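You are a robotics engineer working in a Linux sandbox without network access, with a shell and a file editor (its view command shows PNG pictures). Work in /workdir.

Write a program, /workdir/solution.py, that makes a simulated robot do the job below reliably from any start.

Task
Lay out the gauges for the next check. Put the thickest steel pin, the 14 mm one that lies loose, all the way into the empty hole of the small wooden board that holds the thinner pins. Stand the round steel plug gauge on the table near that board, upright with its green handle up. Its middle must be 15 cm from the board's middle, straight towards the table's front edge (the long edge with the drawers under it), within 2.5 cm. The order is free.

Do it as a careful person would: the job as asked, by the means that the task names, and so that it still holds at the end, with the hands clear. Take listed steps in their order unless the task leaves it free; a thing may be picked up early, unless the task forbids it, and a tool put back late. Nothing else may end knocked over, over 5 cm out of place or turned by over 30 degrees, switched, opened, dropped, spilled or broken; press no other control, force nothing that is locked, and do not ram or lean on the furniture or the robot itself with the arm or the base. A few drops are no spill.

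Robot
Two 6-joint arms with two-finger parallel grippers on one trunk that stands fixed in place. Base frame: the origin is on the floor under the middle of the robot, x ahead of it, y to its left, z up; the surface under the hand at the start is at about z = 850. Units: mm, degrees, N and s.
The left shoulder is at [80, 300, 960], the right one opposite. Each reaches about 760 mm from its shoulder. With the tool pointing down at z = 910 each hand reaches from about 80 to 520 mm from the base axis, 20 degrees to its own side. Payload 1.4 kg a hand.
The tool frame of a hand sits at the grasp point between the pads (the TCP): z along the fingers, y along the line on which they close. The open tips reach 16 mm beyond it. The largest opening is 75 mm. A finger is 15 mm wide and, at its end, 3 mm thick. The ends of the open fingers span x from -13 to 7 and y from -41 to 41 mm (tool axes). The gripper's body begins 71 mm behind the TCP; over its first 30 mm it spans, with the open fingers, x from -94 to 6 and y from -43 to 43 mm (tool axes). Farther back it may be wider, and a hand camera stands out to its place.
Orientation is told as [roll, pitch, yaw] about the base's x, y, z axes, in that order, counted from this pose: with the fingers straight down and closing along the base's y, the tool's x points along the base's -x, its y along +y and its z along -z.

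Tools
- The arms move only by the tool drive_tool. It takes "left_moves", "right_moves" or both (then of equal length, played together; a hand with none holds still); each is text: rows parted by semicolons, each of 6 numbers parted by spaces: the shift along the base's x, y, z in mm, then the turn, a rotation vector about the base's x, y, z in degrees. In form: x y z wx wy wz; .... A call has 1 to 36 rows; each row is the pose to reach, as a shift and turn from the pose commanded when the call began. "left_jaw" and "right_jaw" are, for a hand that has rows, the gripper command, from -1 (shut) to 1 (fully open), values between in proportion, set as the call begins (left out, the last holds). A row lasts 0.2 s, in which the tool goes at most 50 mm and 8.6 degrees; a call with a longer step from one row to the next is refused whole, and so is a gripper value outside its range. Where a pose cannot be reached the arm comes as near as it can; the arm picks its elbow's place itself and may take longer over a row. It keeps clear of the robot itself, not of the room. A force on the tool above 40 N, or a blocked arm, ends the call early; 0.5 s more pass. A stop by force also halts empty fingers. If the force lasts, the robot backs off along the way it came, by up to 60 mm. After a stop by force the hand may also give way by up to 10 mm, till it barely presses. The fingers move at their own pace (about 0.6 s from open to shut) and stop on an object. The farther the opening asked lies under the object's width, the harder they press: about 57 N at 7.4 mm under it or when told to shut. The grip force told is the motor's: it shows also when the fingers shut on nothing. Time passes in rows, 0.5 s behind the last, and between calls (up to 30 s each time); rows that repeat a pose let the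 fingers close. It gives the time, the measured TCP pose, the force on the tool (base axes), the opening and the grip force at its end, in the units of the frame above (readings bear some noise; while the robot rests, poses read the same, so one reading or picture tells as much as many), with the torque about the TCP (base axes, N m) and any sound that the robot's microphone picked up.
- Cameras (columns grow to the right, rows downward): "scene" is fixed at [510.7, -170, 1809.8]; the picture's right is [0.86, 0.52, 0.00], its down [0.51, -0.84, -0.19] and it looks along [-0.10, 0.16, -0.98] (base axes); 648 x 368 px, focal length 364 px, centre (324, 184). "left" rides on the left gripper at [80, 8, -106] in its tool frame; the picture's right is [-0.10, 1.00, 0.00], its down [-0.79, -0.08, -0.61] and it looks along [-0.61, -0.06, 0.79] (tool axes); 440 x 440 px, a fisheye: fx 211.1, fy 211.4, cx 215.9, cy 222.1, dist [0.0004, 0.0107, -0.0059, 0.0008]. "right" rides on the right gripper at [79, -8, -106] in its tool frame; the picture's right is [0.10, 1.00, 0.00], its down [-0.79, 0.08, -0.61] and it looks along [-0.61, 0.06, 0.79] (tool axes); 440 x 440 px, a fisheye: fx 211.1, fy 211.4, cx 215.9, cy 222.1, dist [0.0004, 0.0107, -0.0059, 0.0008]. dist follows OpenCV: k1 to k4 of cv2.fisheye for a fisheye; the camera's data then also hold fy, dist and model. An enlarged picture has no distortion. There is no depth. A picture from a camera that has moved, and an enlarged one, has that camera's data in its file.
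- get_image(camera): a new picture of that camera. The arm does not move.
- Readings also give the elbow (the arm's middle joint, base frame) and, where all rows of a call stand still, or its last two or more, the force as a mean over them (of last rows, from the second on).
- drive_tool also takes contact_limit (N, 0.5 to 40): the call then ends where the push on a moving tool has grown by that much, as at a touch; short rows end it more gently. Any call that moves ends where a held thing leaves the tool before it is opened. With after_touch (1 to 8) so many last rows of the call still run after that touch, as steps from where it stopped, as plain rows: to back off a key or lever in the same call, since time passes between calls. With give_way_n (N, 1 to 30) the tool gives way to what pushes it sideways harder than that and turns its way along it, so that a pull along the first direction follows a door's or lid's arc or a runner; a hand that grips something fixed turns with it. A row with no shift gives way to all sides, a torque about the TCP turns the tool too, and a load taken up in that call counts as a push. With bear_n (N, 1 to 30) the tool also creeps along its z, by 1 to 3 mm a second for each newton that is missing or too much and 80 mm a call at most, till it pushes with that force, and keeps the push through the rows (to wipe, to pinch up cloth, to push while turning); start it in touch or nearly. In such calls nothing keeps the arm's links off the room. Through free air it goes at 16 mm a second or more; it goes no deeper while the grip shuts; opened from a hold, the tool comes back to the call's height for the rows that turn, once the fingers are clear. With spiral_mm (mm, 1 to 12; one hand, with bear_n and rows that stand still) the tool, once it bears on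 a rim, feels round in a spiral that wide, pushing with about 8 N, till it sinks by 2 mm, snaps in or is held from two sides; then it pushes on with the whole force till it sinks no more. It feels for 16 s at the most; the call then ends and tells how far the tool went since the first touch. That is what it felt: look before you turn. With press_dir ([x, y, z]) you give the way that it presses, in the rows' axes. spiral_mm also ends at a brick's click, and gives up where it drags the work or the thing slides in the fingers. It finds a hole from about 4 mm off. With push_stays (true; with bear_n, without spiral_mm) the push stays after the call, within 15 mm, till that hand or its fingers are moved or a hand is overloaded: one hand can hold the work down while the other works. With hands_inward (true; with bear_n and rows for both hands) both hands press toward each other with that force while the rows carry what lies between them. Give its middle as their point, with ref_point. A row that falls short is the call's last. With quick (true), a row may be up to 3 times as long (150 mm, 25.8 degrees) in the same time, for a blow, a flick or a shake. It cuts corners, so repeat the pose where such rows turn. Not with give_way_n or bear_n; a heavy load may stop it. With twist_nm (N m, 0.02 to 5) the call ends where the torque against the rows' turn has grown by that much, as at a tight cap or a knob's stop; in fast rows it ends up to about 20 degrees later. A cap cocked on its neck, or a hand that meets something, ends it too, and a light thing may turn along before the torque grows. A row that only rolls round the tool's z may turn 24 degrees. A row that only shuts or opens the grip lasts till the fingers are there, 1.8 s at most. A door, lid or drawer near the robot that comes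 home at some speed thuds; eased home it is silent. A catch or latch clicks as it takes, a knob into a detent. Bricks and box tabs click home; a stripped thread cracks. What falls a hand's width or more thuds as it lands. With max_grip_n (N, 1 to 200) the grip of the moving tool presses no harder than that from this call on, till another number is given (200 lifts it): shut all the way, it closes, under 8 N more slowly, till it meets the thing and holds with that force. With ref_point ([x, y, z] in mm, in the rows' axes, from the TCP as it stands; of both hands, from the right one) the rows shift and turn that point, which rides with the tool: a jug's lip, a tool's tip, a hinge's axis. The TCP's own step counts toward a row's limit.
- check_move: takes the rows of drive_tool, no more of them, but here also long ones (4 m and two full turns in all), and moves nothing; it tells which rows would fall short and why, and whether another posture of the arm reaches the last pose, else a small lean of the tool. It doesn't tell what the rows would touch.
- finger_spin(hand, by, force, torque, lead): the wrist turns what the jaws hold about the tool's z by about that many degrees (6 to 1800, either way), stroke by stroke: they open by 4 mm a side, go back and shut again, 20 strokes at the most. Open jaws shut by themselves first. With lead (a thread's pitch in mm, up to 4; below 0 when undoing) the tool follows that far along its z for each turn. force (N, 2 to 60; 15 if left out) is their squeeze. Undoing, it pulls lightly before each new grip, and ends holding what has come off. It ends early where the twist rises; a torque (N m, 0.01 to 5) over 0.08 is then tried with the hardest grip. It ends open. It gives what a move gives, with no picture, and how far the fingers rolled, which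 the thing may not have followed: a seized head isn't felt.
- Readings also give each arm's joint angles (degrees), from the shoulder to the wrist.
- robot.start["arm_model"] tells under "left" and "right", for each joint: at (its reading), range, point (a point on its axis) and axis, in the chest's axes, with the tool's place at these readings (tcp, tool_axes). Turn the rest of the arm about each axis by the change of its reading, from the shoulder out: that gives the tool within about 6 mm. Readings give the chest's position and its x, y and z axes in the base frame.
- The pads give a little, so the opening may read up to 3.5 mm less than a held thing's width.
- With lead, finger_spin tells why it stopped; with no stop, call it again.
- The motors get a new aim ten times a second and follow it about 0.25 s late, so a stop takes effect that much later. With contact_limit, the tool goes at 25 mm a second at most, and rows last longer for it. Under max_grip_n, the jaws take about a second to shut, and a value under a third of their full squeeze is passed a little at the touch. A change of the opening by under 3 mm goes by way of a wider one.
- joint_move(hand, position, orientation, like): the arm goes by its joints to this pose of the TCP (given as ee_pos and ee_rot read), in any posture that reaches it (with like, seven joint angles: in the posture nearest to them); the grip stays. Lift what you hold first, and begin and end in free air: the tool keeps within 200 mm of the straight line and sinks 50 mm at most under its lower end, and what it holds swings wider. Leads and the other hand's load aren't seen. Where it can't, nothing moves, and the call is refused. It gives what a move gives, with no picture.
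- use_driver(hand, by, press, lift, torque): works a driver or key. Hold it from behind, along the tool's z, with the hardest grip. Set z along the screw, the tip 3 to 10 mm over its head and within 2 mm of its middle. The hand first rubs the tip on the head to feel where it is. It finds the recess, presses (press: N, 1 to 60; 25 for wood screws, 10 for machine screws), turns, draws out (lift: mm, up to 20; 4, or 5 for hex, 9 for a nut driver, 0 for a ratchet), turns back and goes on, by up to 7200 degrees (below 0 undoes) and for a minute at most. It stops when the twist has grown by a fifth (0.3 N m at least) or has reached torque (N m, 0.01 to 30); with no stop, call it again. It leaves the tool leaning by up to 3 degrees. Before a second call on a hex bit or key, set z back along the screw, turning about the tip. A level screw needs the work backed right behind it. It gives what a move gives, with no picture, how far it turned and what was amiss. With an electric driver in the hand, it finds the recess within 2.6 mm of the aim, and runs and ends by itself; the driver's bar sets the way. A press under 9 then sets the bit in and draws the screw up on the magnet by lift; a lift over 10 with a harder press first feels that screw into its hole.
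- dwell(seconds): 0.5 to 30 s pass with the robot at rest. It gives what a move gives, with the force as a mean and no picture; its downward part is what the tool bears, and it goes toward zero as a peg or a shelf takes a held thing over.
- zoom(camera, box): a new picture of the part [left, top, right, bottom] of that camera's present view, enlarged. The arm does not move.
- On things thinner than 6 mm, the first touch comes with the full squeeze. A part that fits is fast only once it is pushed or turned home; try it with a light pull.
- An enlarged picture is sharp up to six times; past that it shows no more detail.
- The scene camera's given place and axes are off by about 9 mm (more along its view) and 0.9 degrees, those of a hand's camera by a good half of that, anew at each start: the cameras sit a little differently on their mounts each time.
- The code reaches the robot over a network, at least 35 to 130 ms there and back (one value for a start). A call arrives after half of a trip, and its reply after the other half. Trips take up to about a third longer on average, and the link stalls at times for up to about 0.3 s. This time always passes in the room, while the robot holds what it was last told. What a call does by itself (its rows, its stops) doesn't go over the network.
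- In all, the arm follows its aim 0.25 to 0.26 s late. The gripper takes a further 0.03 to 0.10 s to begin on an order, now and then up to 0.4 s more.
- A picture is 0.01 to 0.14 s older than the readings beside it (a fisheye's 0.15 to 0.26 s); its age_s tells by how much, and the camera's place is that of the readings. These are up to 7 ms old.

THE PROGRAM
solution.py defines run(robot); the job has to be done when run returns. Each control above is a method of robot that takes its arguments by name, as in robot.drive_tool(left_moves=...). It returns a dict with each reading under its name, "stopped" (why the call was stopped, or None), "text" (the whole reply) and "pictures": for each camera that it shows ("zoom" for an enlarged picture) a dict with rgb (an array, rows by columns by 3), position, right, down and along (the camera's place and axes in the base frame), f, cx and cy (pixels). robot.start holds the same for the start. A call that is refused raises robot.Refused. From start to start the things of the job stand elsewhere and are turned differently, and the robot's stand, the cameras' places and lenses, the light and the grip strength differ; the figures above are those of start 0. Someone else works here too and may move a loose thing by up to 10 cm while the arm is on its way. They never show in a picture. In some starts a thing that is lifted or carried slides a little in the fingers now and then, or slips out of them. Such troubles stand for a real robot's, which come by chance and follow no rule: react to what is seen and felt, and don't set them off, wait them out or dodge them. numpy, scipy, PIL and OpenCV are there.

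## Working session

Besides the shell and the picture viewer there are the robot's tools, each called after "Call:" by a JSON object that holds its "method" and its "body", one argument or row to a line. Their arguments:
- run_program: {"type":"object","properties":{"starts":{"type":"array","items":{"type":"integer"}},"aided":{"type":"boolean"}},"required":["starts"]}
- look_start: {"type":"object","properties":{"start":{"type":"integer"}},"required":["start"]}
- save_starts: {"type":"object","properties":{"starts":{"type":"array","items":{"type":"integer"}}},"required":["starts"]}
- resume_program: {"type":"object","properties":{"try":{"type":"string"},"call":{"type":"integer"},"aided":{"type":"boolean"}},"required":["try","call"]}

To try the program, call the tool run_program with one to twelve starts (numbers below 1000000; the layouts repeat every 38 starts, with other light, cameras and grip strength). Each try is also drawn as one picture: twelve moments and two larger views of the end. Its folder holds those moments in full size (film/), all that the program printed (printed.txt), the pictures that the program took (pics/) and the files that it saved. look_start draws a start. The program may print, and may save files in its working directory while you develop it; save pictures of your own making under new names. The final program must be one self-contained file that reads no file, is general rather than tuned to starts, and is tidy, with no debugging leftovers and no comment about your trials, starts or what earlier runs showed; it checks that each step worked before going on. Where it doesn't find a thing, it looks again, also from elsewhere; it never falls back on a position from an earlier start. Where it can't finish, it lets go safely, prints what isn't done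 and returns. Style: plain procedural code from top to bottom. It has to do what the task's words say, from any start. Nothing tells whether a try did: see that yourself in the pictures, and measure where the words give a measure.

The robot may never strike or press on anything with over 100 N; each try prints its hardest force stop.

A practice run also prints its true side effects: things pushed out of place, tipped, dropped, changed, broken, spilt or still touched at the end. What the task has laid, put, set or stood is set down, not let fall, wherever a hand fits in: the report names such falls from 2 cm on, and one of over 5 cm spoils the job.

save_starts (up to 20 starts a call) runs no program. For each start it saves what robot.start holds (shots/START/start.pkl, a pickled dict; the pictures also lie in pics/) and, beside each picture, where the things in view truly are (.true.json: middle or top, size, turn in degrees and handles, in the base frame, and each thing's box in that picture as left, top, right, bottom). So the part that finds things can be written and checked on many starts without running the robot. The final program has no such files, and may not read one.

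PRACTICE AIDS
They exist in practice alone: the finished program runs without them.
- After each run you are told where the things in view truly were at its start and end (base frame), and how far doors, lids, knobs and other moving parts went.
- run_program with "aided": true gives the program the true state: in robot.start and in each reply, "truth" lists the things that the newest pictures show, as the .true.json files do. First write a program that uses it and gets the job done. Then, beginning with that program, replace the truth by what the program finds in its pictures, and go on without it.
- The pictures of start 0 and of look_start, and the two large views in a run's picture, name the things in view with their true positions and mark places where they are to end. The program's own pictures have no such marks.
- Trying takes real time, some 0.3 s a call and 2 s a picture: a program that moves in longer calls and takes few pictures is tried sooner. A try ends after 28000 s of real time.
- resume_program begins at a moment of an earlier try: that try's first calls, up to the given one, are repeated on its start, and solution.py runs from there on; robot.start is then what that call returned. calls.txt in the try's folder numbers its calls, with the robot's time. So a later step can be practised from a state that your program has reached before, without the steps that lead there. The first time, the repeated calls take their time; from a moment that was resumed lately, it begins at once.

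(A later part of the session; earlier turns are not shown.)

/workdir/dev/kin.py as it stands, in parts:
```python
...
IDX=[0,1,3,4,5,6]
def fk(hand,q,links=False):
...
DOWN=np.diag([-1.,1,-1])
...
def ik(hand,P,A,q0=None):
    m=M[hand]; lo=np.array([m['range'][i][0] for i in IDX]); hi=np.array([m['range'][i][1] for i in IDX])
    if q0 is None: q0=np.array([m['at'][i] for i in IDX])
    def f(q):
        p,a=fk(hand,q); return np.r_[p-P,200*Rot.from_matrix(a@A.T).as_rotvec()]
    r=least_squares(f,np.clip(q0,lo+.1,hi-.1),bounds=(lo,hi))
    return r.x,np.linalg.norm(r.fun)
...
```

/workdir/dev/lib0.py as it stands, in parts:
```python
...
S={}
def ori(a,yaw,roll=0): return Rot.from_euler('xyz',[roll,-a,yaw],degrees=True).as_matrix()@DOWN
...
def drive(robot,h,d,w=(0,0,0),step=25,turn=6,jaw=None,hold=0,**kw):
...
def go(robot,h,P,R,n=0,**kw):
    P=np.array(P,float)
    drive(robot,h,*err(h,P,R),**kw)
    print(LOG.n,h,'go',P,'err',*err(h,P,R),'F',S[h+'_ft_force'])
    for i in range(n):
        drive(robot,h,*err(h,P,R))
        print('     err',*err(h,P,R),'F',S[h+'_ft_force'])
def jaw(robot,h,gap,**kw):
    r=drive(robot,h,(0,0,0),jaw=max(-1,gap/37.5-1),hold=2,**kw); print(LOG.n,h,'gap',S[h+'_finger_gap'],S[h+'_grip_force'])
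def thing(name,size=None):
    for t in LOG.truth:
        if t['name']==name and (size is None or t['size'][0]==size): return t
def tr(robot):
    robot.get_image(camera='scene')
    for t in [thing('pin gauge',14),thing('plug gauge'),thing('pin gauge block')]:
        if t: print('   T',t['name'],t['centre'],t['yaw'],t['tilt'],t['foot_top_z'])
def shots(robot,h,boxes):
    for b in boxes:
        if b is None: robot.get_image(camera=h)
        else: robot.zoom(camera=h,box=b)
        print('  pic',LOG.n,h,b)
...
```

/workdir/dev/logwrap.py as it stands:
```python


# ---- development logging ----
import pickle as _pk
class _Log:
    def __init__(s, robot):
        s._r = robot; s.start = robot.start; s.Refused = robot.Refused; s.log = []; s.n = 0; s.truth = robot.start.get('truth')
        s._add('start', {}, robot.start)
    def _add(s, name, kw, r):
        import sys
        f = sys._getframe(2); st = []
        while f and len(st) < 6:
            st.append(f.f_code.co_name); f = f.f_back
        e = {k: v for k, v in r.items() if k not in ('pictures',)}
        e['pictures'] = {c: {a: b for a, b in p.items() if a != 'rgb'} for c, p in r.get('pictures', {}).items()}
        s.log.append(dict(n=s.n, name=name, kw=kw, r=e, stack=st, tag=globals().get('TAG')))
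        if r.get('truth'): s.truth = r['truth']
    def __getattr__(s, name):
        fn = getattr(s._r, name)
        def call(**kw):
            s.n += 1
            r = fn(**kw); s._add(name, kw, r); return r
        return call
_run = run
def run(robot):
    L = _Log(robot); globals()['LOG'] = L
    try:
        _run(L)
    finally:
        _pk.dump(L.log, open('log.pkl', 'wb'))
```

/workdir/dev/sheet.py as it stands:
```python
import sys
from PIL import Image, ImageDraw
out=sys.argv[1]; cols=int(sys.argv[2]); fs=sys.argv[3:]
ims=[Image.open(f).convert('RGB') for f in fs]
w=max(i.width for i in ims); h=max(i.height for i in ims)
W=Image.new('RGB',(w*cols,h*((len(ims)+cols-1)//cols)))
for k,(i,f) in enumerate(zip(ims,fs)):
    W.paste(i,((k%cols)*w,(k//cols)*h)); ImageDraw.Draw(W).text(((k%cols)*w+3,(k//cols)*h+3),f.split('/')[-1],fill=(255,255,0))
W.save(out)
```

View /workdir/pics/a.png

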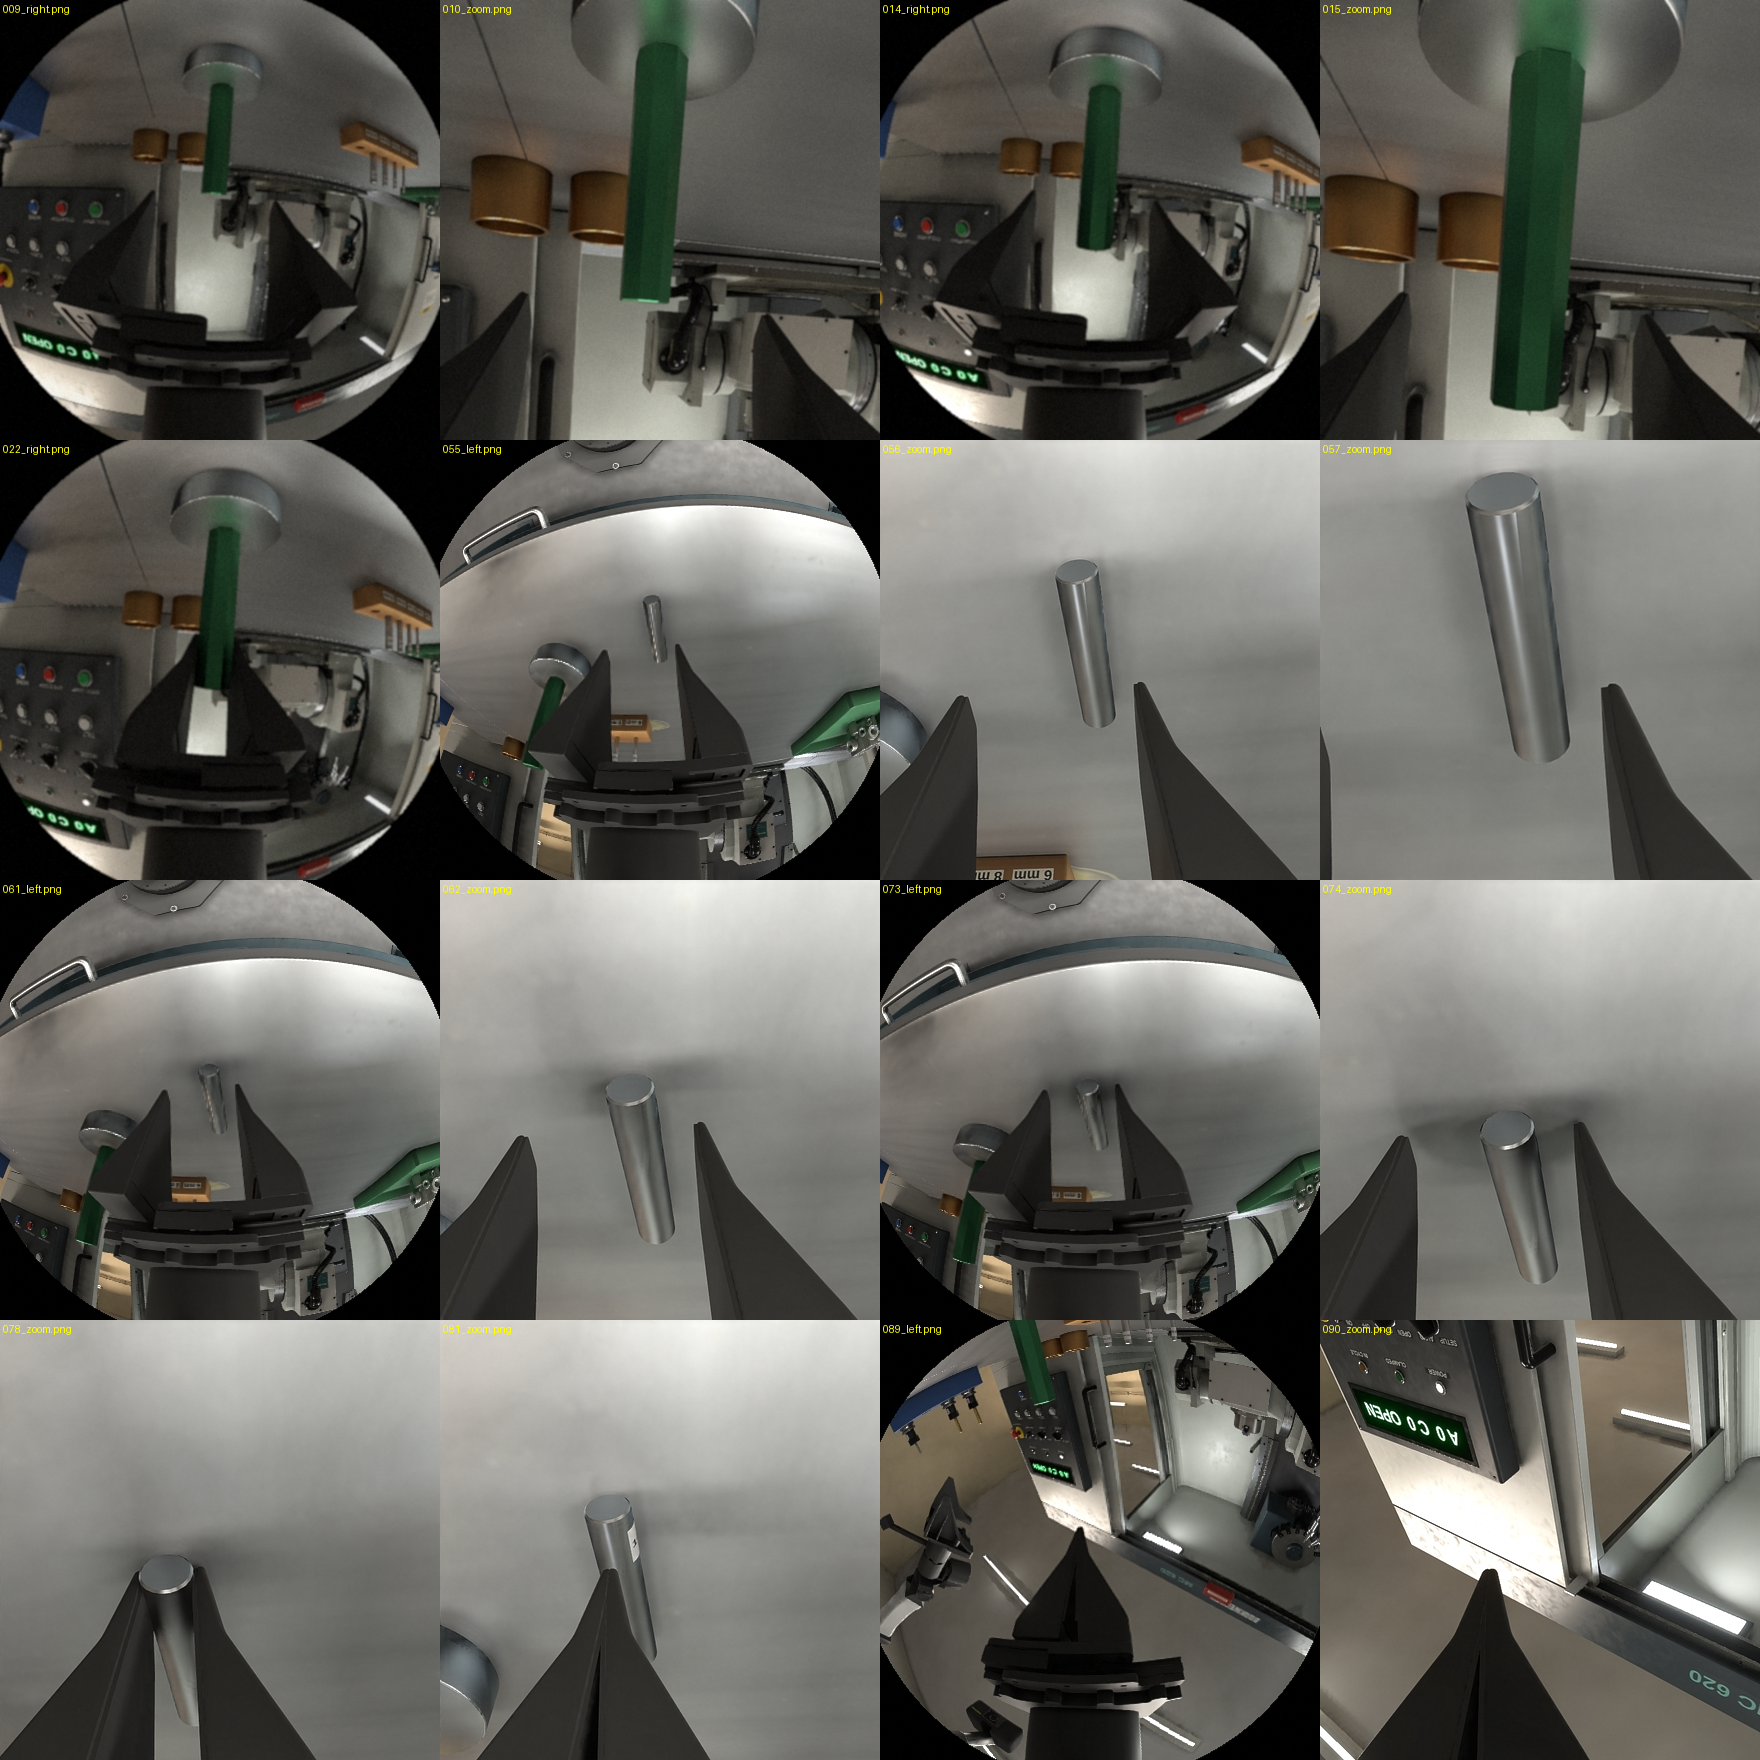

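```bash
cd /workdir; ls runs/004_start0; sed -n 1,30p runs/004_start0/calls.txt | tr '\n' ';'; cat > dev/stiff.py <<'E'
import sys,pickle,numpy as np
sys.path.insert(0,'/workdir/dev')
import kin
from kin import *
np.set_printoptions(precision=1,suppress=True,linewidth=200)
L=pickle.load(open(sys.argv[1]+'/log.pkl','rb')); h=sys.argv[2]
kin.M=L[0]['r']['arm_model']
def pose(r): return np.array(r[h+'_ee_pos']),Rot.from_euler('xyz',r[h+'_ee_rot'],degrees=True).as_matrix()@DOWN
P,R=pose(L[0]['r'])
for e in L[1:]:
    if e['name']!='drive_tool' or h+'_moves' not in e['kw']: continue
    row=np.array(e['kw'][h+'_moves'].split(';')[-1].split(),float)
    P=P+row[:3]; R=Rot.from_rotvec(row[3:],degrees=True).as_matrix()@R
    p,r=pose(e['r']); q=np.array(e['r'][h+'_joint angles'])[IDX]
    qc,ee=ik(h,P,R,q)
    pf,_,pts=fk(h,q,True)
    J=np.array([(fk(h,q+np.eye(6)[i]*0.01)[0]-pf)/np.radians(0.01) for i in range(6)])/1000
    print(e['n'],'lag',P-p,'dq',qc-q,round(ee,1),'tau/10N',-10*J[:,2],'F',e['r'][h+'_ft_force'],'fkerr',pf-p,(e['r']['stopped'] or '')[:40])
    if e['r']['stopped']: P,R=p,r
E
python3 dev/stiff.py runs/004_start0 right
```

```text
calls.txt
film
film.png
log.pkl
pics
printed.txt
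solution.py
1 2.0 s drive_tool;2 3.9 s drive_tool;3 6.3 s drive_tool;4 7.5 s drive_tool;5 8.2 s drive_tool;6 9.0 s drive_tool;7 9.0 s get_image;8 9.1 s get_image;9 9.1 s zoom;10 10.5 s drive_tool;11 11.3 s drive_tool;12 12.0 s drive_tool;13 12.1 s get_image;14 12.1 s zoom;15 13.7 s drive_tool;16 13.7 s get_image;17 14.7 s drive_tool;18 15.8 s drive_tool;19 16.8 s drive_tool;20 16.8 s get_image;21 16.9 s get_image;22 19.4 s drive_tool;23 19.5 s get_image;24 21.4 s drive_tool;25 22.2 s drive_tool;26 22.2 s get_image;27 23.5 s drive_tool;28 23.6 s get_image;29 24.4 s drive_tool;30 24.5 s get_image;2 lag [ 0.5 -0.2  5. ] dq [-0.2 -0.6 -0.4  0.1 -0.2  0.2] 0.0 tau/10N [-0.   3.2  2.7  0.2 -0.   0. ] F [4.8, 1.1, 0.5] fkerr [ 0.2 -0.   0.3] 
3 lag [ 0.   2.3 -0.8] dq [ 0.2 -0.1  0.4 -0.6 -0.1 -0.1] 0.0 tau/10N [-0.   4.5  4.3  1.7  0.  -0. ] F [3.4, -0.4, 2.9] fkerr [-0.1  0.4 -0.5] 
4 lag [ 0.2  1.7 -5.6] dq [ 0.3  0.7  0.2 -0.3  0.2 -0.3] 0.0 tau/10N [-0.   4.6  4.2  1.7  0.  -0. ] F [0.4, -1.2, 2.7] fkerr [ 0.1 -0.4  0.4] 
5 lag [ 0.4  1.8 -4.8] dq [ 0.2  0.6 -0.1 -0.   0.1 -0.3] 0.0 tau/10N [ 0.   4.6  4.2  1.7 -0.   0. ] F [1.5, 0.2, 1.7] fkerr [-0.1  0.2 -0.7] 
6 lag [ 0.6  1.9 -3.1] dq [ 0.2  0.5 -0.3  0.3 -0.  -0.3] 0.0 tau/10N [-0.   4.6  4.2  1.7 -0.   0. ] F [-2.6, -0.2, 0.0] fkerr [ 0.2  0.2 -0.1] 
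10 lag [3.  2.2 0.8] dq [ 0.1  0.4 -0.2 -0.7 -0.3 -0.3] 0.0 tau/10N [-0.   5.   4.1  1.7 -0.   0. ] F [-4.5, -1.2, 1.2] fkerr [0.4 0.2 0.7] 
11 lag [2.  2.2 1.6] dq [ 0.2  0.1 -0.  -0.7 -0.3 -0.2] 0.0 tau/10N [-0.   5.1  4.1  1.7  0.  -0. ] F [-4.7, -0.1, -1.0] fkerr [ 0.1 -0.2  0.5] 
12 lag [1.  2.2 2.3] dq [ 0.2 -0.2  0.3 -0.8 -0.2 -0.2] 0.0 tau/10N [-0.   5.1  4.1  1.7  0.  -0. ] F [-2.3, -0.1, -0.4] fkerr [ 0.1 -0.2  0.4] 
15 lag [0.9 2.  2.1] dq [ 0.2 -0.2  0.3 -0.8 -0.  -0.1] 0.0 tau/10N [-0.   5.1  4.1  1.7  0.  -0. ] F [-0.8, -0.1, 0.3] fkerr [-0.1  0.1  0.2] 
17 lag [ 5.3  2.  26.1] dq [ 0.1 -1.9 -1.2 -0.3  0.   0.6] 0.0 tau/10N [-0.   5.   4.1  1.6 -0.   0. ] F [0.3, -0.7, -6.1] fkerr [-0.1  0.4  0.5] 
18 lag [14.6  2.7 47.7] dq [-0.  -3.  -1.9 -2.7 -0.2  0.6] 0.0 tau/10N [-0.   5.   4.   1.6 -0.   0. ] F [0.5, -0.5, -11.2] fkerr [-0.2  0.4 -0.3] 
19 lag [24.8  3.6 68.8] dq [-0.  -3.8 -2.2 -6.2 -0.4  0.6] 0.0 tau/10N [-0.   5.   4.   1.6 -0.   0. ] F [-1.3, -0.4, -10.1] fkerr [ 0.1 -0.2 -0.3] 
22 lag [25.1 15.3 75.1] dq [ 0.1 -3.7 -2.5 -8.4 -1.3 -0. ] 0.0 tau/10N [-0.   4.4  4.   1.6  0.2 -0. ] F [4.5, 1.3, -8.6] fkerr [-0.2  0.4 -0.2] 
24 lag [25.9 21.1 79.8] dq [ 0.2 -2.5 -3.5 -8.7  0.4 -0.1] 0.0 tau/10N [-0.   5.1  4.1  1.7 -0.   0. ] F [-7.7, -5.8, -9.8] fkerr [ 0.4 -0.1  0.6] 
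25 lag [24.6 22.  81.7] dq [ 0.4 -2.6 -3.5 -8.9  0.8  0.2] 0.0 tau/10N [-0.   5.1  4.2  1.7 -0.   0. ] F [-5.8, -5.4, -10.8] fkerr [ 0.3 -0.   0.7] 
27 lag [34.4 29.9 96.6] dq [  0.4  -3.4  -3.  -13.4   0.8   0.3] 0.0 tau/10N [-0.   5.   4.   1.6 -0.   0. ] F [0.2, 0.2, -1.3] fkerr [0.4 0.2 0.1] stopped in row 1 (right hand): the arm w
29 lag [-1.5 -0.7 -4.5] dq [ 0.   0.2  0.4 -0.   0.1 -0.1] 0.0 tau/10N [-0.   5.   4.   1.6 -0.   0. ] F [2.8, 1.6, 2.4] fkerr [-0.1  0.4  0.1] 
31 lag [-2.5 -2.  -8.9] dq [ 0.   0.5  0.6  0.2  0.1 -0.2] 0.0 tau/10N [-0.   5.1  4.   1.6 -0.   0. ] F [2.5, 1.0, 3.7] fkerr [0.1 0.1 0.1] 
33 lag [ -2.8  -2.9 -13.5] dq [ 0.   0.9  0.8  0.1  0.1 -0.2] 0.0 tau/10N [-0.   5.1  4.   1.6 -0.   0. ] F [-1.6, -1.6, 2.1] fkerr [ 0.4 -0.3  0.4] 
35 lag [ -5.1  -3.  -18. ] dq [ 0.1  1.2  0.9  0.4  0.2 -0.3] 0.0 tau/10N [-0.   5.1  4.1  1.6 -0.   0. ] F [-2.6, -3.3, 3.3] fkerr [-0.2  0.2 -0.3] 
37 lag [ -5.7  -5.1 -22.6] dq [ 0.   1.5  1.   0.8  0.2 -0.4] 0.0 tau/10N [-0.   5.1  4.1  1.7 -0.   0. ] F [-2.0, -1.8, 5.6] fkerr [-0.  -0.  -0.1] 
39 lag [ -7.   -6.  -27.3] dq [ 0.   1.9  1.1  1.2  0.2 -0.5] 0.0 tau/10N [-0.   5.1  4.1  1.7 -0.   0. ] F [-1.8, -1.3, 5.1] fkerr [0.2 0.4 0.3] 
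41 lag [ -8.   -7.6 -31.9] dq [ 0.   2.3  1.   1.7  0.2 -0.5] 0.0 tau/10N [-0.   5.1  4.1  1.7 -0.   0. ] F [-2.4, -2.1, 6.0] fkerr [ 0.4 -0.3  0.2] 
43 lag [ -9.5  -8.5 -36.8] dq [ 0.   2.7  1.1  2.   0.3 -0.5] 0.0 tau/10N [-0.   5.1  4.1  1.7 -0.   0. ] F [-2.1, -1.3, 6.6] fkerr [0.  0.1 0.6] 
45 lag [ -8.7  -7.2 -22. ] dq [ 0.   1.3  0.4  2.8  0.1 -0.5] 0.0 tau/10N [-0.   5.1  4.1  1.7 -0.   0. ] F [0.0, -0.3, 1.6] fkerr [0.3 0.2 0.3] 
47 lag [-13.8  -8.6 -15.4] dq [ 0.1 -0.4  1.2  3.5 -0.4 -0.2] 0.0 tau/10N [-0.   4.6  4.2  1.7 -0.   0. ] F [6.7, 5.2, 1.0] fkerr [ 0.2  0.  -0.1] 
48 lag [-12.   -9.5 -18.6] dq [-1.5 -0.1  0.9  4.1 -1.2 -1.2] 0.0 tau/10N [-0.   3.1  4.4  1.9  0.  -0. ] F [2.5, 1.4, 0.6] fkerr [-0.2 -0.2  0. ] 
86 lag [-12.7  -7.  -20.1] dq [ 0.5 -0.1  1.   4.2 -0.2 -0.5] 0.0 tau/10N [-0.   4.9  4.4  1.9  0.  -0. ] F [-5.1, -6.5, -5.4] fkerr [ 0.   0.2 -0.2] 
87 lag [-12.7  -7.3 -21.4] dq [ 0.6 -0.   0.9  4.3 -0.1 -0.5] 0.0 tau/10N [-0.   4.9  4.4  1.9  0.  -0. ] F [-2.1, -2.9, -2.3] fkerr [ 0.2  0.  -0.6] 
88 lag [-12.7  -7.6 -22.7] dq [ 0.5  0.1  1.   4.3 -0.1 -0.4] 0.0 tau/10N [-0.   4.9  4.4  1.9  0.   0. ] F [-0.1, -1.4, 0.0] fkerr [ 0.2 -0.  -0.6] 
92 lag [ -9.5  -4.8 -15.8] dq [ 0.4  0.3  0.4  3.4 -0.1 -0.3] 0.0 tau/10N [-0.   5.1  4.4  1.9  0.  -0. ] F [-5.2, -6.8, -4.3] fkerr [-0.1  0.2  0.1] 
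93 lag [-10.4  -6.1 -16.9] dq [ 0.4  0.1  0.6  3.6  0.  -0.3] 0.0 tau/10N [-0.   5.2  4.4  1.9  0.   0. ] F [-3.7, -5.3, -3.9] fkerr [-0.2 -0.3  0.4] 
94 lag [-10.9  -7.6 -18.2] dq [ 0.3 -0.1  0.9  3.9  0.1 -0.2] 0.0 tau/10N [-0.   5.2  4.4  1.9  0.   0. ] F [1.9, 1.7, 2.1] fkerr [-0.3  0.4  0.4] 
```

```bash
cd /workdir/dev; cat > e2.py <<'E'
def run(robot):
    S.update(robot.start)
    for h in ['left','right']:
        p,R=pose(h); go(robot,h,p+[0,0,130],ori(15,0))
    h='left'
    for off in [20,25,12]:
        tr(robot)
        t=thing('pin gauge',14); pin=np.array(t['centre'])
        yaw=(t['yaw']+90+90)%180-90
        R=ori(8,yaw); u=np.array([np.cos(np.radians(yaw)),np.sin(np.radians(yaw)),0]); G=pin-off*u; G[2]=868
        go(robot,h,G+[0,0,30],R,n=1,jaw=0.2)
        go(robot,h,G+[0,0,-10],R,step=8)
        drive(robot,h,[0,0,4]); print(pose(h)[0],S[h+'_ft_force'])
        shots(robot,h,[[170,150,270,250]])
        jaw(robot,h,0); tr(robot); shots(robot,h,[[170,150,270,250]]); print(pose(h)[0])
        for k in range(3):
            drive(robot,h,[0,0,15],step=8); print(pose(h)[0],S[h+'_finger_gap']); tr(robot)
        shots(robot,h,[[170,150,270,250]])
        if S[h+'_finger_gap']<5: continue
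        if off==20:
            go(robot,h,[450,100,1030],ori(50,-20)); tr(robot)
            go(robot,h,[450,80,1030],ori(98,-40),n=1); tr(robot)
            go(robot,'right',[400,0,1090],ori(62,50),n=1); shots(robot,'right',[None,[140,100,300,260],[110,60,330,280]])
            go(robot,'right',[380,-200,1060],ori(60,20))
            go(robot,h,[400,150,1000],ori(40,-10))
        go(robot,h,G+[0,0,30],R,n=1)
        go(robot,h,G+[0,0,-6],R,step=8)
        jaw(robot,h,45)
        go(robot,h,G+[0,0,50],R)
E
cat lib0.py e2.py logwrap.py > ../solution.py; sed -n 45,60p ../runs/004_start0/calls.txt | tr '\n' ';'
```

```text
45 31.7 s drive_tool;46 31.9 s get_image;47 33.4 s drive_tool;48 36.4 s drive_tool;49 39.0 s drive_tool;50 39.7 s drive_tool;51 40.5 s drive_tool;52 40.5 s get_image;53 40.6 s get_image;54 40.6 s zoom;55 40.7 s zoom;56 41.6 s drive_tool;57 42.4 s drive_tool;58 43.2 s drive_tool;59 43.2 s get_image;60 43.3 s zoom;
```

Call:
{"method": "run_program", "body": {
  "starts": [0,2],
  "aided": true
}}

```text
start 0: the program ran to its end; ended at 48 s after 60 calls; force stops 0; side effects: none; picture: runs/005_start0/film.png
truly, at the start (base frame, mm): pin gauge middle [435.0, 150.0, 857.0], turned -90.0 degrees; 14 mm hole top [630.0, -34.0, 858.0], turned -90.0 degrees; plug gauge middle [583.0, -250.0, 912.0], turned 21.0 degrees; loading table top [690.0, 271.0, 850.0], turned -90.0 degrees; tool holder middle [380.0, -505.0, 937.0], turned -90.0 degrees; tool holder rack middle [485.0, -505.0, 881.0], turned 0.0 degrees; tool holder middle [520.0, -505.0, 945.0], turned -90.0 degrees; tool holder middle [590.0, -505.0, 949.0], turned -90.0 degrees; right table drawer middle [482.0, -60.0, 726.0], slid to 0.0 (shut 0.0, open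 320.0); pin gauge middle [630.0, 94.0, 893.0], turned -90.0 degrees; pin gauge middle [630.0, 62.0, 893.0], turned -90.0 degrees; left table drawer middle [482.0, 590.0, 726.0], slid to 0.0 (shut 0.0, open 320.0); pin gauge middle [630.0, 30.0, 893.0], turned -90.0 degrees; pin gauge block middle [630.0, 30.0, 865.0], turned -90.0 degrees; pin gauge middle [630.0, -2.0, 893.0], turned -90.0 degrees; bronze sleeve middle [825.0, -350.0, 877.0], turned -70.0 degrees
truly, at the end (base frame, mm): pin gauge middle [516.0, 102.0, 857.0], turned 86.0 degrees; 14 mm hole top [630.0, -34.0, 858.0], turned -90.0 degrees; plug gauge middle [583.0, -250.0, 912.0], turned 21.0 degrees; loading table top [690.0, 271.0, 850.0], turned -90.0 degrees; pin gauge middle [630.0, 94.0, 893.0], turned -90.0 degrees; pin gauge middle [630.0, 62.0, 893.0], turned -90.0 degrees; pin gauge middle [630.0, 30.0, 893.0], turned -90.0 degrees; pin gauge block middle [630.0, 30.0, 865.0], turned -90.0 degrees; pin gauge middle [630.0, -2.0, 893.0], turned -90.0 degrees; tool holder middle [380.0, -505.0, 937.0], turned -90.0 degrees; tool holder middle [520.0, -505.0, 945.0], turned -90.0 degrees; tool holder rack middle [485.0, -505.0, 881.0], turned 0.0 degrees; right table drawer middle [482.0, -60.0, 726.0], slid to 0.0 (shut 0.0, open 320.0); tool holder middle [590.0, -505.0, 949.0], turned -90.0 degrees
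truly, parts that move: right table drawer slides from 0 (shut) to 320 (open) mm: 0 at the start, 0 to 0 on the way, 0 at the end; left table drawer slides from 0 (shut) to 320 (open) mm: 0 at the start, 0 to 0 on the way, 0 at the end
[862.0, 878.0]
   T plug gauge [583.0, -250.0, 912.0] 21.0 0 [850.0, 975.0]
   T pin gauge block [630.0, 30.0, 865.0] -90.0 0 [850.0, 880.0]
[494.5 126.2 895.5] 12.9
   T pin gauge [518.0, 121.0, 885.0] -114.0 89 [877.0, 893.0]
   T plug gauge [583.0, -250.0, 912.0] 21.0 0 [850.0, 975.0]
   T pin gauge block [630.0, 30.0, 865.0] -90.0 0 [850.0, 880.0]
  pic 34 left [170, 150, 270, 250]
35 left go [496. 123. 898.] err [ 0.1 -0.7  4.7] [-0.3 -0.6  0.2] F [5.9, -1.3, -1.0]
     err [ 0.2 -0.2  1.7] [-0.2 -0.3  0.2] F [5.8, -1.9, -0.9]
37 left go [496. 123. 862.] err [ 0.9  0.8 -4.4] [ 0.3  0.3 -0.2] F [5.7, -1.8, 0.3]
38 left gap 44.9 0.0
39 left go [496. 123. 918.] err [-2.8  1.2 -3.3] [ 0.5  0.7 -0.1] F [11.6, -4.8, 1.8]
   T pin gauge [520.0, 117.0, 857.0] 88.0 90 [849.0, 865.0]
   T plug gauge [583.0, -250.0, 912.0] 21.0 0 [850.0, 975.0]
   T pin gauge block [630.0, 30.0, 865.0] -90.0 0 [850.0, 880.0]
41 left go [508.  117.4 898. ] err [ 1.4 -1.3 -8.2] [-0.1  0.6 -0.5] F [5.2, -2.4, 3.0]
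     err [-0.2 -0.7  2.5] [-0.3 -0.2  0.2] F [-12.4, 5.5, -2.7]
43 left go [508.  117.4 858. ] err [-3.3  0.7 -8.2] [0.  0.9 0.2] F [1.8, -1.0, 4.4]
[511.4 116.5 866.3] [1.0, 0.2, 3.5]
  pic 45 left [170, 150, 270, 250]
46 left gap 12.9 56.5
   T pin gauge [521.0, 117.0, 857.0] 86.0 90 [849.0, 865.0]
   T plug gauge [583.0, -250.0, 912.0] 21.0 0 [850.0, 975.0]
   T pin gauge block [630.0, 30.0, 865.0] -90.0 0 [850.0, 880.0]
  pic 48 left [170, 150, 270, 250]
[511.1 120.2 865.9]
[508.1 120.5 870.2] 12.9
   T pin gauge [516.0, 118.0, 860.0] 95.0 89 [852.0, 869.0]
   T plug gauge [583.0, -250.0, 912.0] 21.0 0 [850.0, 975.0]
   T pin gauge block [630.0, 30.0, 865.0] -90.0 0 [850.0, 880.0]
[507.2 120.  883. ] 12.9
   T pin gauge [514.0, 118.0, 873.0] 98.0 88 [864.0, 881.0]
   T plug gauge [583.0, -250.0, 912.0] 21.0 0 [850.0, 975.0]
   T pin gauge block [630.0, 30.0, 865.0] -90.0 0 [850.0, 880.0]
[508.7 119.5 897.6] 12.9
   T pin gauge [515.0, 117.0, 887.0] 97.0 89 [878.0, 895.0]
   T plug gauge [583.0, -250.0, 912.0] 21.0 0 [850.0, 975.0]
   T pin gauge block [630.0, 30.0, 865.0] -90.0 0 [850.0, 880.0]
  pic 55 left [170, 150, 270, 250]
56 left go [508.  117.4 898. ] err [2.6 0.7 0.5] [-0.1 -0.4  0.1] F [-12.6, 5.5, -3.8]
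     err [-1.5  2.3 -1.8] [0.4 0.6 0.2] F [-6.1, 2.5, -2.6]
58 left go [508.  117.4 862. ] err [-1.   1.  -9.5] [ 0.4  0.7 -0. ] F [-1.3, -0.6, 1.7]
59 left gap 44.9 0.1
60 left go [508.  117.4 918. ] err [ 2.  -0.9  3.2] [-0.4 -0.9 -0.1] F [-1.3, 0.9, 0.7]

start 2: the program ran to its end; ended at 76 s after 77 calls; force stops 0; side effects: none; picture: runs/005_start2/film.png
truly, at the start (base frame, mm): pin gauge middle [435.0, 150.0, 857.0], turned -90.0 degrees; 14 mm hole top [630.0, -34.0, 858.0], turned -90.0 degrees; plug gauge middle [590.0, -208.0, 912.0], turned -28.0 degrees; loading table top [690.0, 271.0, 850.0], turned -90.0 degrees; tool holder middle [380.0, -505.0, 937.0], turned -90.0 degrees; tool holder rack middle [485.0, -505.0, 881.0], turned 0.0 degrees; tool holder middle [520.0, -505.0, 945.0], turned -90.0 degrees; tool holder middle [590.0, -505.0, 949.0], turned -90.0 degrees; right table drawer middle [482.0, -60.0, 726.0], slid to 0.0 (shut 0.0, open 320.0); pin gauge middle [630.0, 94.0, 893.0], turned -90.0 degrees; pin gauge middle [630.0, 62.0, 893.0], turned -90.0 degrees; left table drawer middle [482.0, 590.0, 726.0], slid to 0.0 (shut 0.0, open 320.0); pin gauge middle [630.0, 30.0, 893.0], turned -90.0 degrees; pin gauge block middle [630.0, 30.0, 865.0], turned -90.0 degrees; pin gauge middle [630.0, -2.0, 893.0], turned -90.0 degrees; bronze sleeve middle [825.0, -350.0, 877.0], turned -70.0 degrees
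truly, at the end (base frame, mm): pin gauge middle [429.0, 163.0, 857.0], turned -93.0 degrees; 14 mm hole top [630.0, -34.0, 858.0], turned -90.0 degrees; plug gauge middle [590.0, -208.0, 912.0], turned -28.0 degrees; loading table top [690.0, 271.0, 850.0], turned -90.0 degrees; pin gauge middle [630.0, 94.0, 893.0], turned -90.0 degrees; pin gauge middle [630.0, 62.0, 893.0], turned -90.0 degrees; pin gauge middle [630.0, 30.0, 893.0], turned -90.0 degrees; pin gauge block middle [630.0, 30.0, 865.0], turned -90.0 degrees; pin gauge middle [630.0, -2.0, 893.0], turned -90.0 degrees; right table drawer middle [482.0, -60.0, 726.0], slid to 0.0 (shut 0.0, open 320.0); tool holder middle [380.0, -505.0, 937.0], turned -90.0 degrees; tool holder middle [520.0, -505.0, 945.0], turned -90.0 degrees; tool holder rack middle [485.0, -505.0, 881.0], turned 0.0 degrees; tool holder middle [590.0, -505.0, 949.0], turned -90.0 degrees
truly, parts that move: right table drawer slides from 0 (shut) to 320 (open) mm: 0 at the start, 0 to 0 on the way, 0 at the end; left table drawer slides from 0 (shut) to 320 (open) mm: 0 at the start, 0 to 0 on the way, 0 at the end
 T plug gauge [590.0, -208.0, 912.0] -28.0 0 [850.0, 975.0]
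   T pin gauge block [630.0, 30.0, 865.0] -90.0 0 [850.0, 880.0]
[401.1 157.  901.5] 12.9
   T pin gauge [425.0, 159.0, 890.0] -91.0 88 [879.0, 901.0]
   T plug gauge [590.0, -208.0, 912.0] -28.0 0 [850.0, 975.0]
   T pin gauge block [630.0, 30.0, 865.0] -90.0 0 [850.0, 880.0]
  pic 51 left [170, 150, 270, 250]
52 left go [405.  155.4 898. ] err [-2.5  1.4 -3. ] [0.1 0.4 0.2] F [3.8, -0.7, -0.2]
     err [-0.3 -0.2 -0.7] [0.  0.1 0.1] F [-1.9, 1.0, -1.2]
54 left go [405.  155.4 862. ] err [-1.5  0.2 -8.1] [0.4 1.2 0.1] F [-0.4, 0.5, 0.2]
55 left gap 44.9 0.0
56 left go [405.  155.4 918. ] err [ 3.1 -1.5  9.7] [-0.4 -1.   0. ] F [-0.3, -0.1, -1.5]
   T pin gauge [430.0, 158.0, 857.0] -92.0 90 [847.0, 867.0]
   T plug gauge [590.0, -208.0, 912.0] -28.0 0 [850.0, 975.0]
   T pin gauge block [630.0, 30.0, 865.0] -90.0 0 [850.0, 880.0]
58 left go [418.  158.4 898. ] err [ 1.   0.9 -9.4] [ 0.3  0.9 -0.3] F [-3.0, 0.6, 0.4]
     err [-0.5  0.6  1.6] [-0.2 -0.2  0.1] F [-3.6, 0.9, -0.6]
60 left go [418.  158.4 858. ] err [-4.   1.6 -9. ] [0.2 0.8 0. ] F [1.2, -0.7, 4.9]
[421.8 156.5 867.1] [-4.6, 1.4, 2.0]
  pic 62 left [170, 150, 270, 250]
63 left gap 12.9 55.8
   T pin gauge [431.0, 160.0, 857.0] -93.0 90 [847.0, 867.0]
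   T plug gauge [590.0, -208.0, 912.0] -28.0 0 [850.0, 975.0]
   T pin gauge block [630.0, 30.0, 865.0] -90.0 0 [850.0, 880.0]
  pic 65 left [170, 150, 270, 250]
[421.7 157.9 867.3]
[418.1 159.1 872.1] 12.9
   T pin gauge [427.0, 161.0, 861.0] -92.0 89 [851.0, 872.0]
   T plug gauge [590.0, -208.0, 912.0] -28.0 0 [850.0, 975.0]
   T pin gauge block [630.0, 30.0, 865.0] -90.0 0 [850.0, 880.0]
[416.9 160.  880.8] 12.9
   T pin gauge [426.0, 162.0, 870.0] -92.0 88 [859.0, 881.0]
   T plug gauge [590.0, -208.0, 912.0] -28.0 0 [850.0, 975.0]
   T pin gauge block [630.0, 30.0, 865.0] -90.0 0 [850.0, 880.0]
[417.8 159.4 895.3] 12.9
   T pin gauge [426.0, 162.0, 884.0] -92.0 88 [873.0, 895.0]
   T plug gauge [590.0, -208.0, 912.0] -28.0 0 [850.0, 975.0]
   T pin gauge block [630.0, 30.0, 865.0] -90.0 0 [850.0, 880.0]
  pic 72 left [170, 150, 270, 250]
73 left go [418.  158.4 898. ] err [-2.7  1.3 -4.9] [ 0.3  0.5 -0.2] F [5.0, -1.4, -0.4]
     err [ 0.9 -0.3 -2. ] [ 0.1 -0.1 -0.2] F [3.0, -0.4, -1.0]
75 left go [418.  158.4 862. ] err [-2.   0.6 -8.2] [ 0.5  1.  -0. ] F [0.8, -0.1, 0.7]
76 left gap 44.9 0.0
77 left go [418.  158.4 918. ] err [ 0.7 -0.4  9.8] [-0.2 -0.8  0.1] F [-0.3, 0.5, -3.8]
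```

```bash
cd /workdir; for s in 0 2; do grep -v "T plug\|block" runs/005_start$s/printed.txt | sed -n 3,34p | cut -c1-130; done; python3 dev/sheet.py pics/a.png 4 $(ls runs/005_start2/pics/*.png | grep -v scene | grep -v 000_ | head -8) $(ls runs/005_start0/pics/*.png | grep -v scene | grep -v 000_ | head -4)
```

```text
   T pin gauge [435.0, 150.0, 857.0] -90.0 90 [850.0, 864.0]
4 left go [415. 150. 898.] err [ 0.8 -1.  -6.7] [0.2 0.6 0. ] F [-7.9, 3.7, -1.7]
     err [-0.5  0.1 -2.4] [0.1 0.5 0.2] F [-1.0, 1.2, 1.3]
6 left go [415. 150. 858.] err [-3.   0.7 -7.6] [ 0.1  0.6 -0.2] F [1.7, -0.4, 6.9]
[418.  149.3 865.8] [1.6, 0.0, 4.0]
  pic 8 left [170, 150, 270, 250]
9 left gap 0.0 42.6
   T pin gauge [521.0, 123.0, 857.0] -90.0 90 [850.0, 865.0]
  pic 11 left [170, 150, 270, 250]
[417.4 157.  865. ]
[415.4 152.8 870.4] 0.0
   T pin gauge [521.0, 123.0, 857.0] -90.0 90 [850.0, 865.0]
[413.8 152.5 880.1] 0.0
   T pin gauge [521.0, 123.0, 857.0] -90.0 90 [850.0, 865.0]
[414.2 152.  895.3] 0.0
   T pin gauge [521.0, 123.0, 857.0] -90.0 90 [850.0, 865.0]
  pic 18 left [170, 150, 270, 250]
   T pin gauge [521.0, 123.0, 857.0] -90.0 90 [850.0, 865.0]
20 left go [496. 123. 898.] err [ -3.1   3.8 -15.5] [ 0.7  1.8 -0.4] F [-5.2, 2.5, -0.9]
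     err [ 0.7  0.3 -0.2] [ 0.3 -0.1 -0.1] F [0.9, -1.2, 1.1]
22 left go [496. 123. 858.] err [-0.5  0.4 -8. ] [ 0.2 -0.   0.1] F [-1.8, 0.1, 5.6]
[496.7 123.  866.5] [3.8, -1.0, 5.0]
  pic 24 left [170, 150, 270, 250]
25 left gap 12.9 56.7
   T pin gauge [522.0, 119.0, 857.0] -89.0 90 [849.0, 865.0]
  pic 27 left [170, 150, 270, 250]
[496.5 124.8 865.5]
[493.8 126.  868. ] 12.9
   T pin gauge [518.0, 121.0, 858.0] -107.0 89 [850.0, 866.0]
[492.7 126.2 880. ] 12.9
   T pin gauge [517.0, 121.0, 870.0] -115.0 89 [862.0, 878.0]
[494.5 126.2 895.5] 12.9
   T pin gauge [435.0, 150.0, 857.0] -90.0 90 [850.0, 864.0]
4 left go [415. 150. 898.] err [ 3.4 -3.1 -9. ] [ 0.3  0.6 -0.2] F [-6.5, 2.6, -1.6]
     err [-0.4  0.2  0.8] [ 0.  -0.1 -0.1] F [-3.5, 3.0, -1.0]
6 left go [415. 150. 858.] err [-4.7  2.9 -8.8] [ 0.3  0.7 -0.2] F [1.8, 0.8, 5.6]
[419.7 147.4 867.2] [0.2, -1.1, 2.9]
  pic 8 left [170, 150, 270, 250]
9 left gap 12.9 56.1
   T pin gauge [435.0, 152.0, 857.0] -91.0 90 [850.0, 864.0]
  pic 11 left [170, 150, 270, 250]
[419.7 147.6 867.1]
[415.9 149.4 871.6] 12.9
   T pin gauge [431.0, 153.0, 861.0] -91.0 89 [853.0, 869.0]
[414.  149.9 880.6] 12.9
   T pin gauge [429.0, 154.0, 869.0] -91.0 88 [861.0, 878.0]
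[414.2 149.4 895.1] 12.9
   T pin gauge [429.0, 153.0, 884.0] -91.0 88 [875.0, 892.0]
  pic 18 left [170, 150, 270, 250]
19 left go [ 450.  100. 1030.] err [-1.2 -0.6 -2.1] [ 0.1 -0.8 -0.1] F [3.9, -2.3, 1.2]
   T pin gauge [469.0, 99.0, 1026.0] -113.0 130 [998.0, 1055.0]
21 left go [ 450.   80. 1030.] err [-2.4  3.1 -3.9] [0.5 0.8 0.3] F [0.0, -1.2, 2.7]
     err [-0.1  1.2  3.9] [ 0.  -0.3  0. ] F [5.3, -1.4, -3.7]
   T pin gauge [465.0, 73.0, 1029.0] -134.0 179 [994.0, 1064.0]
24 right go [ 400.    0. 1090.] err [-1.   2.6 -6.7] [-1.1  0.1  0.7] F [0.2, -1.3, 0.9]
     err [ 0.4 -0.6 -1.8] [-0.1  0.4 -0.4] F [0.8, 0.3, 1.0]
  pic 26 right None
  pic 27 right [140, 100, 300, 260]
  pic 28 right [110, 60, 330, 280]
29 right go [ 380. -200. 1060.] err [-0.8 -6.   3.6] [ 0.4  0.  -0.9] F [2.8, 2.0, 2.8]
30 left go [ 400.  150. 1000.] err [ 4.9 -2.1 -3.5] [-0.3  0.6  0.9] F [0.8, 1.8, -0.9]
31 left go [415. 150. 898.] err [-2.   1.2 -5. ] [-0.4  0.9 -0.1] F [2.7, -1.8, -0.8]
     err [-2.5  0.8 -3.1] [ 0.2  0.5 -0.4] F [0.1, -0.9, 0.7]
33 left go [415. 150. 862.] err [-0.4 -0.4 -5.2] [ 0.2 -0.1 -0.1] F [1.9, -2.2, 4.9]
```

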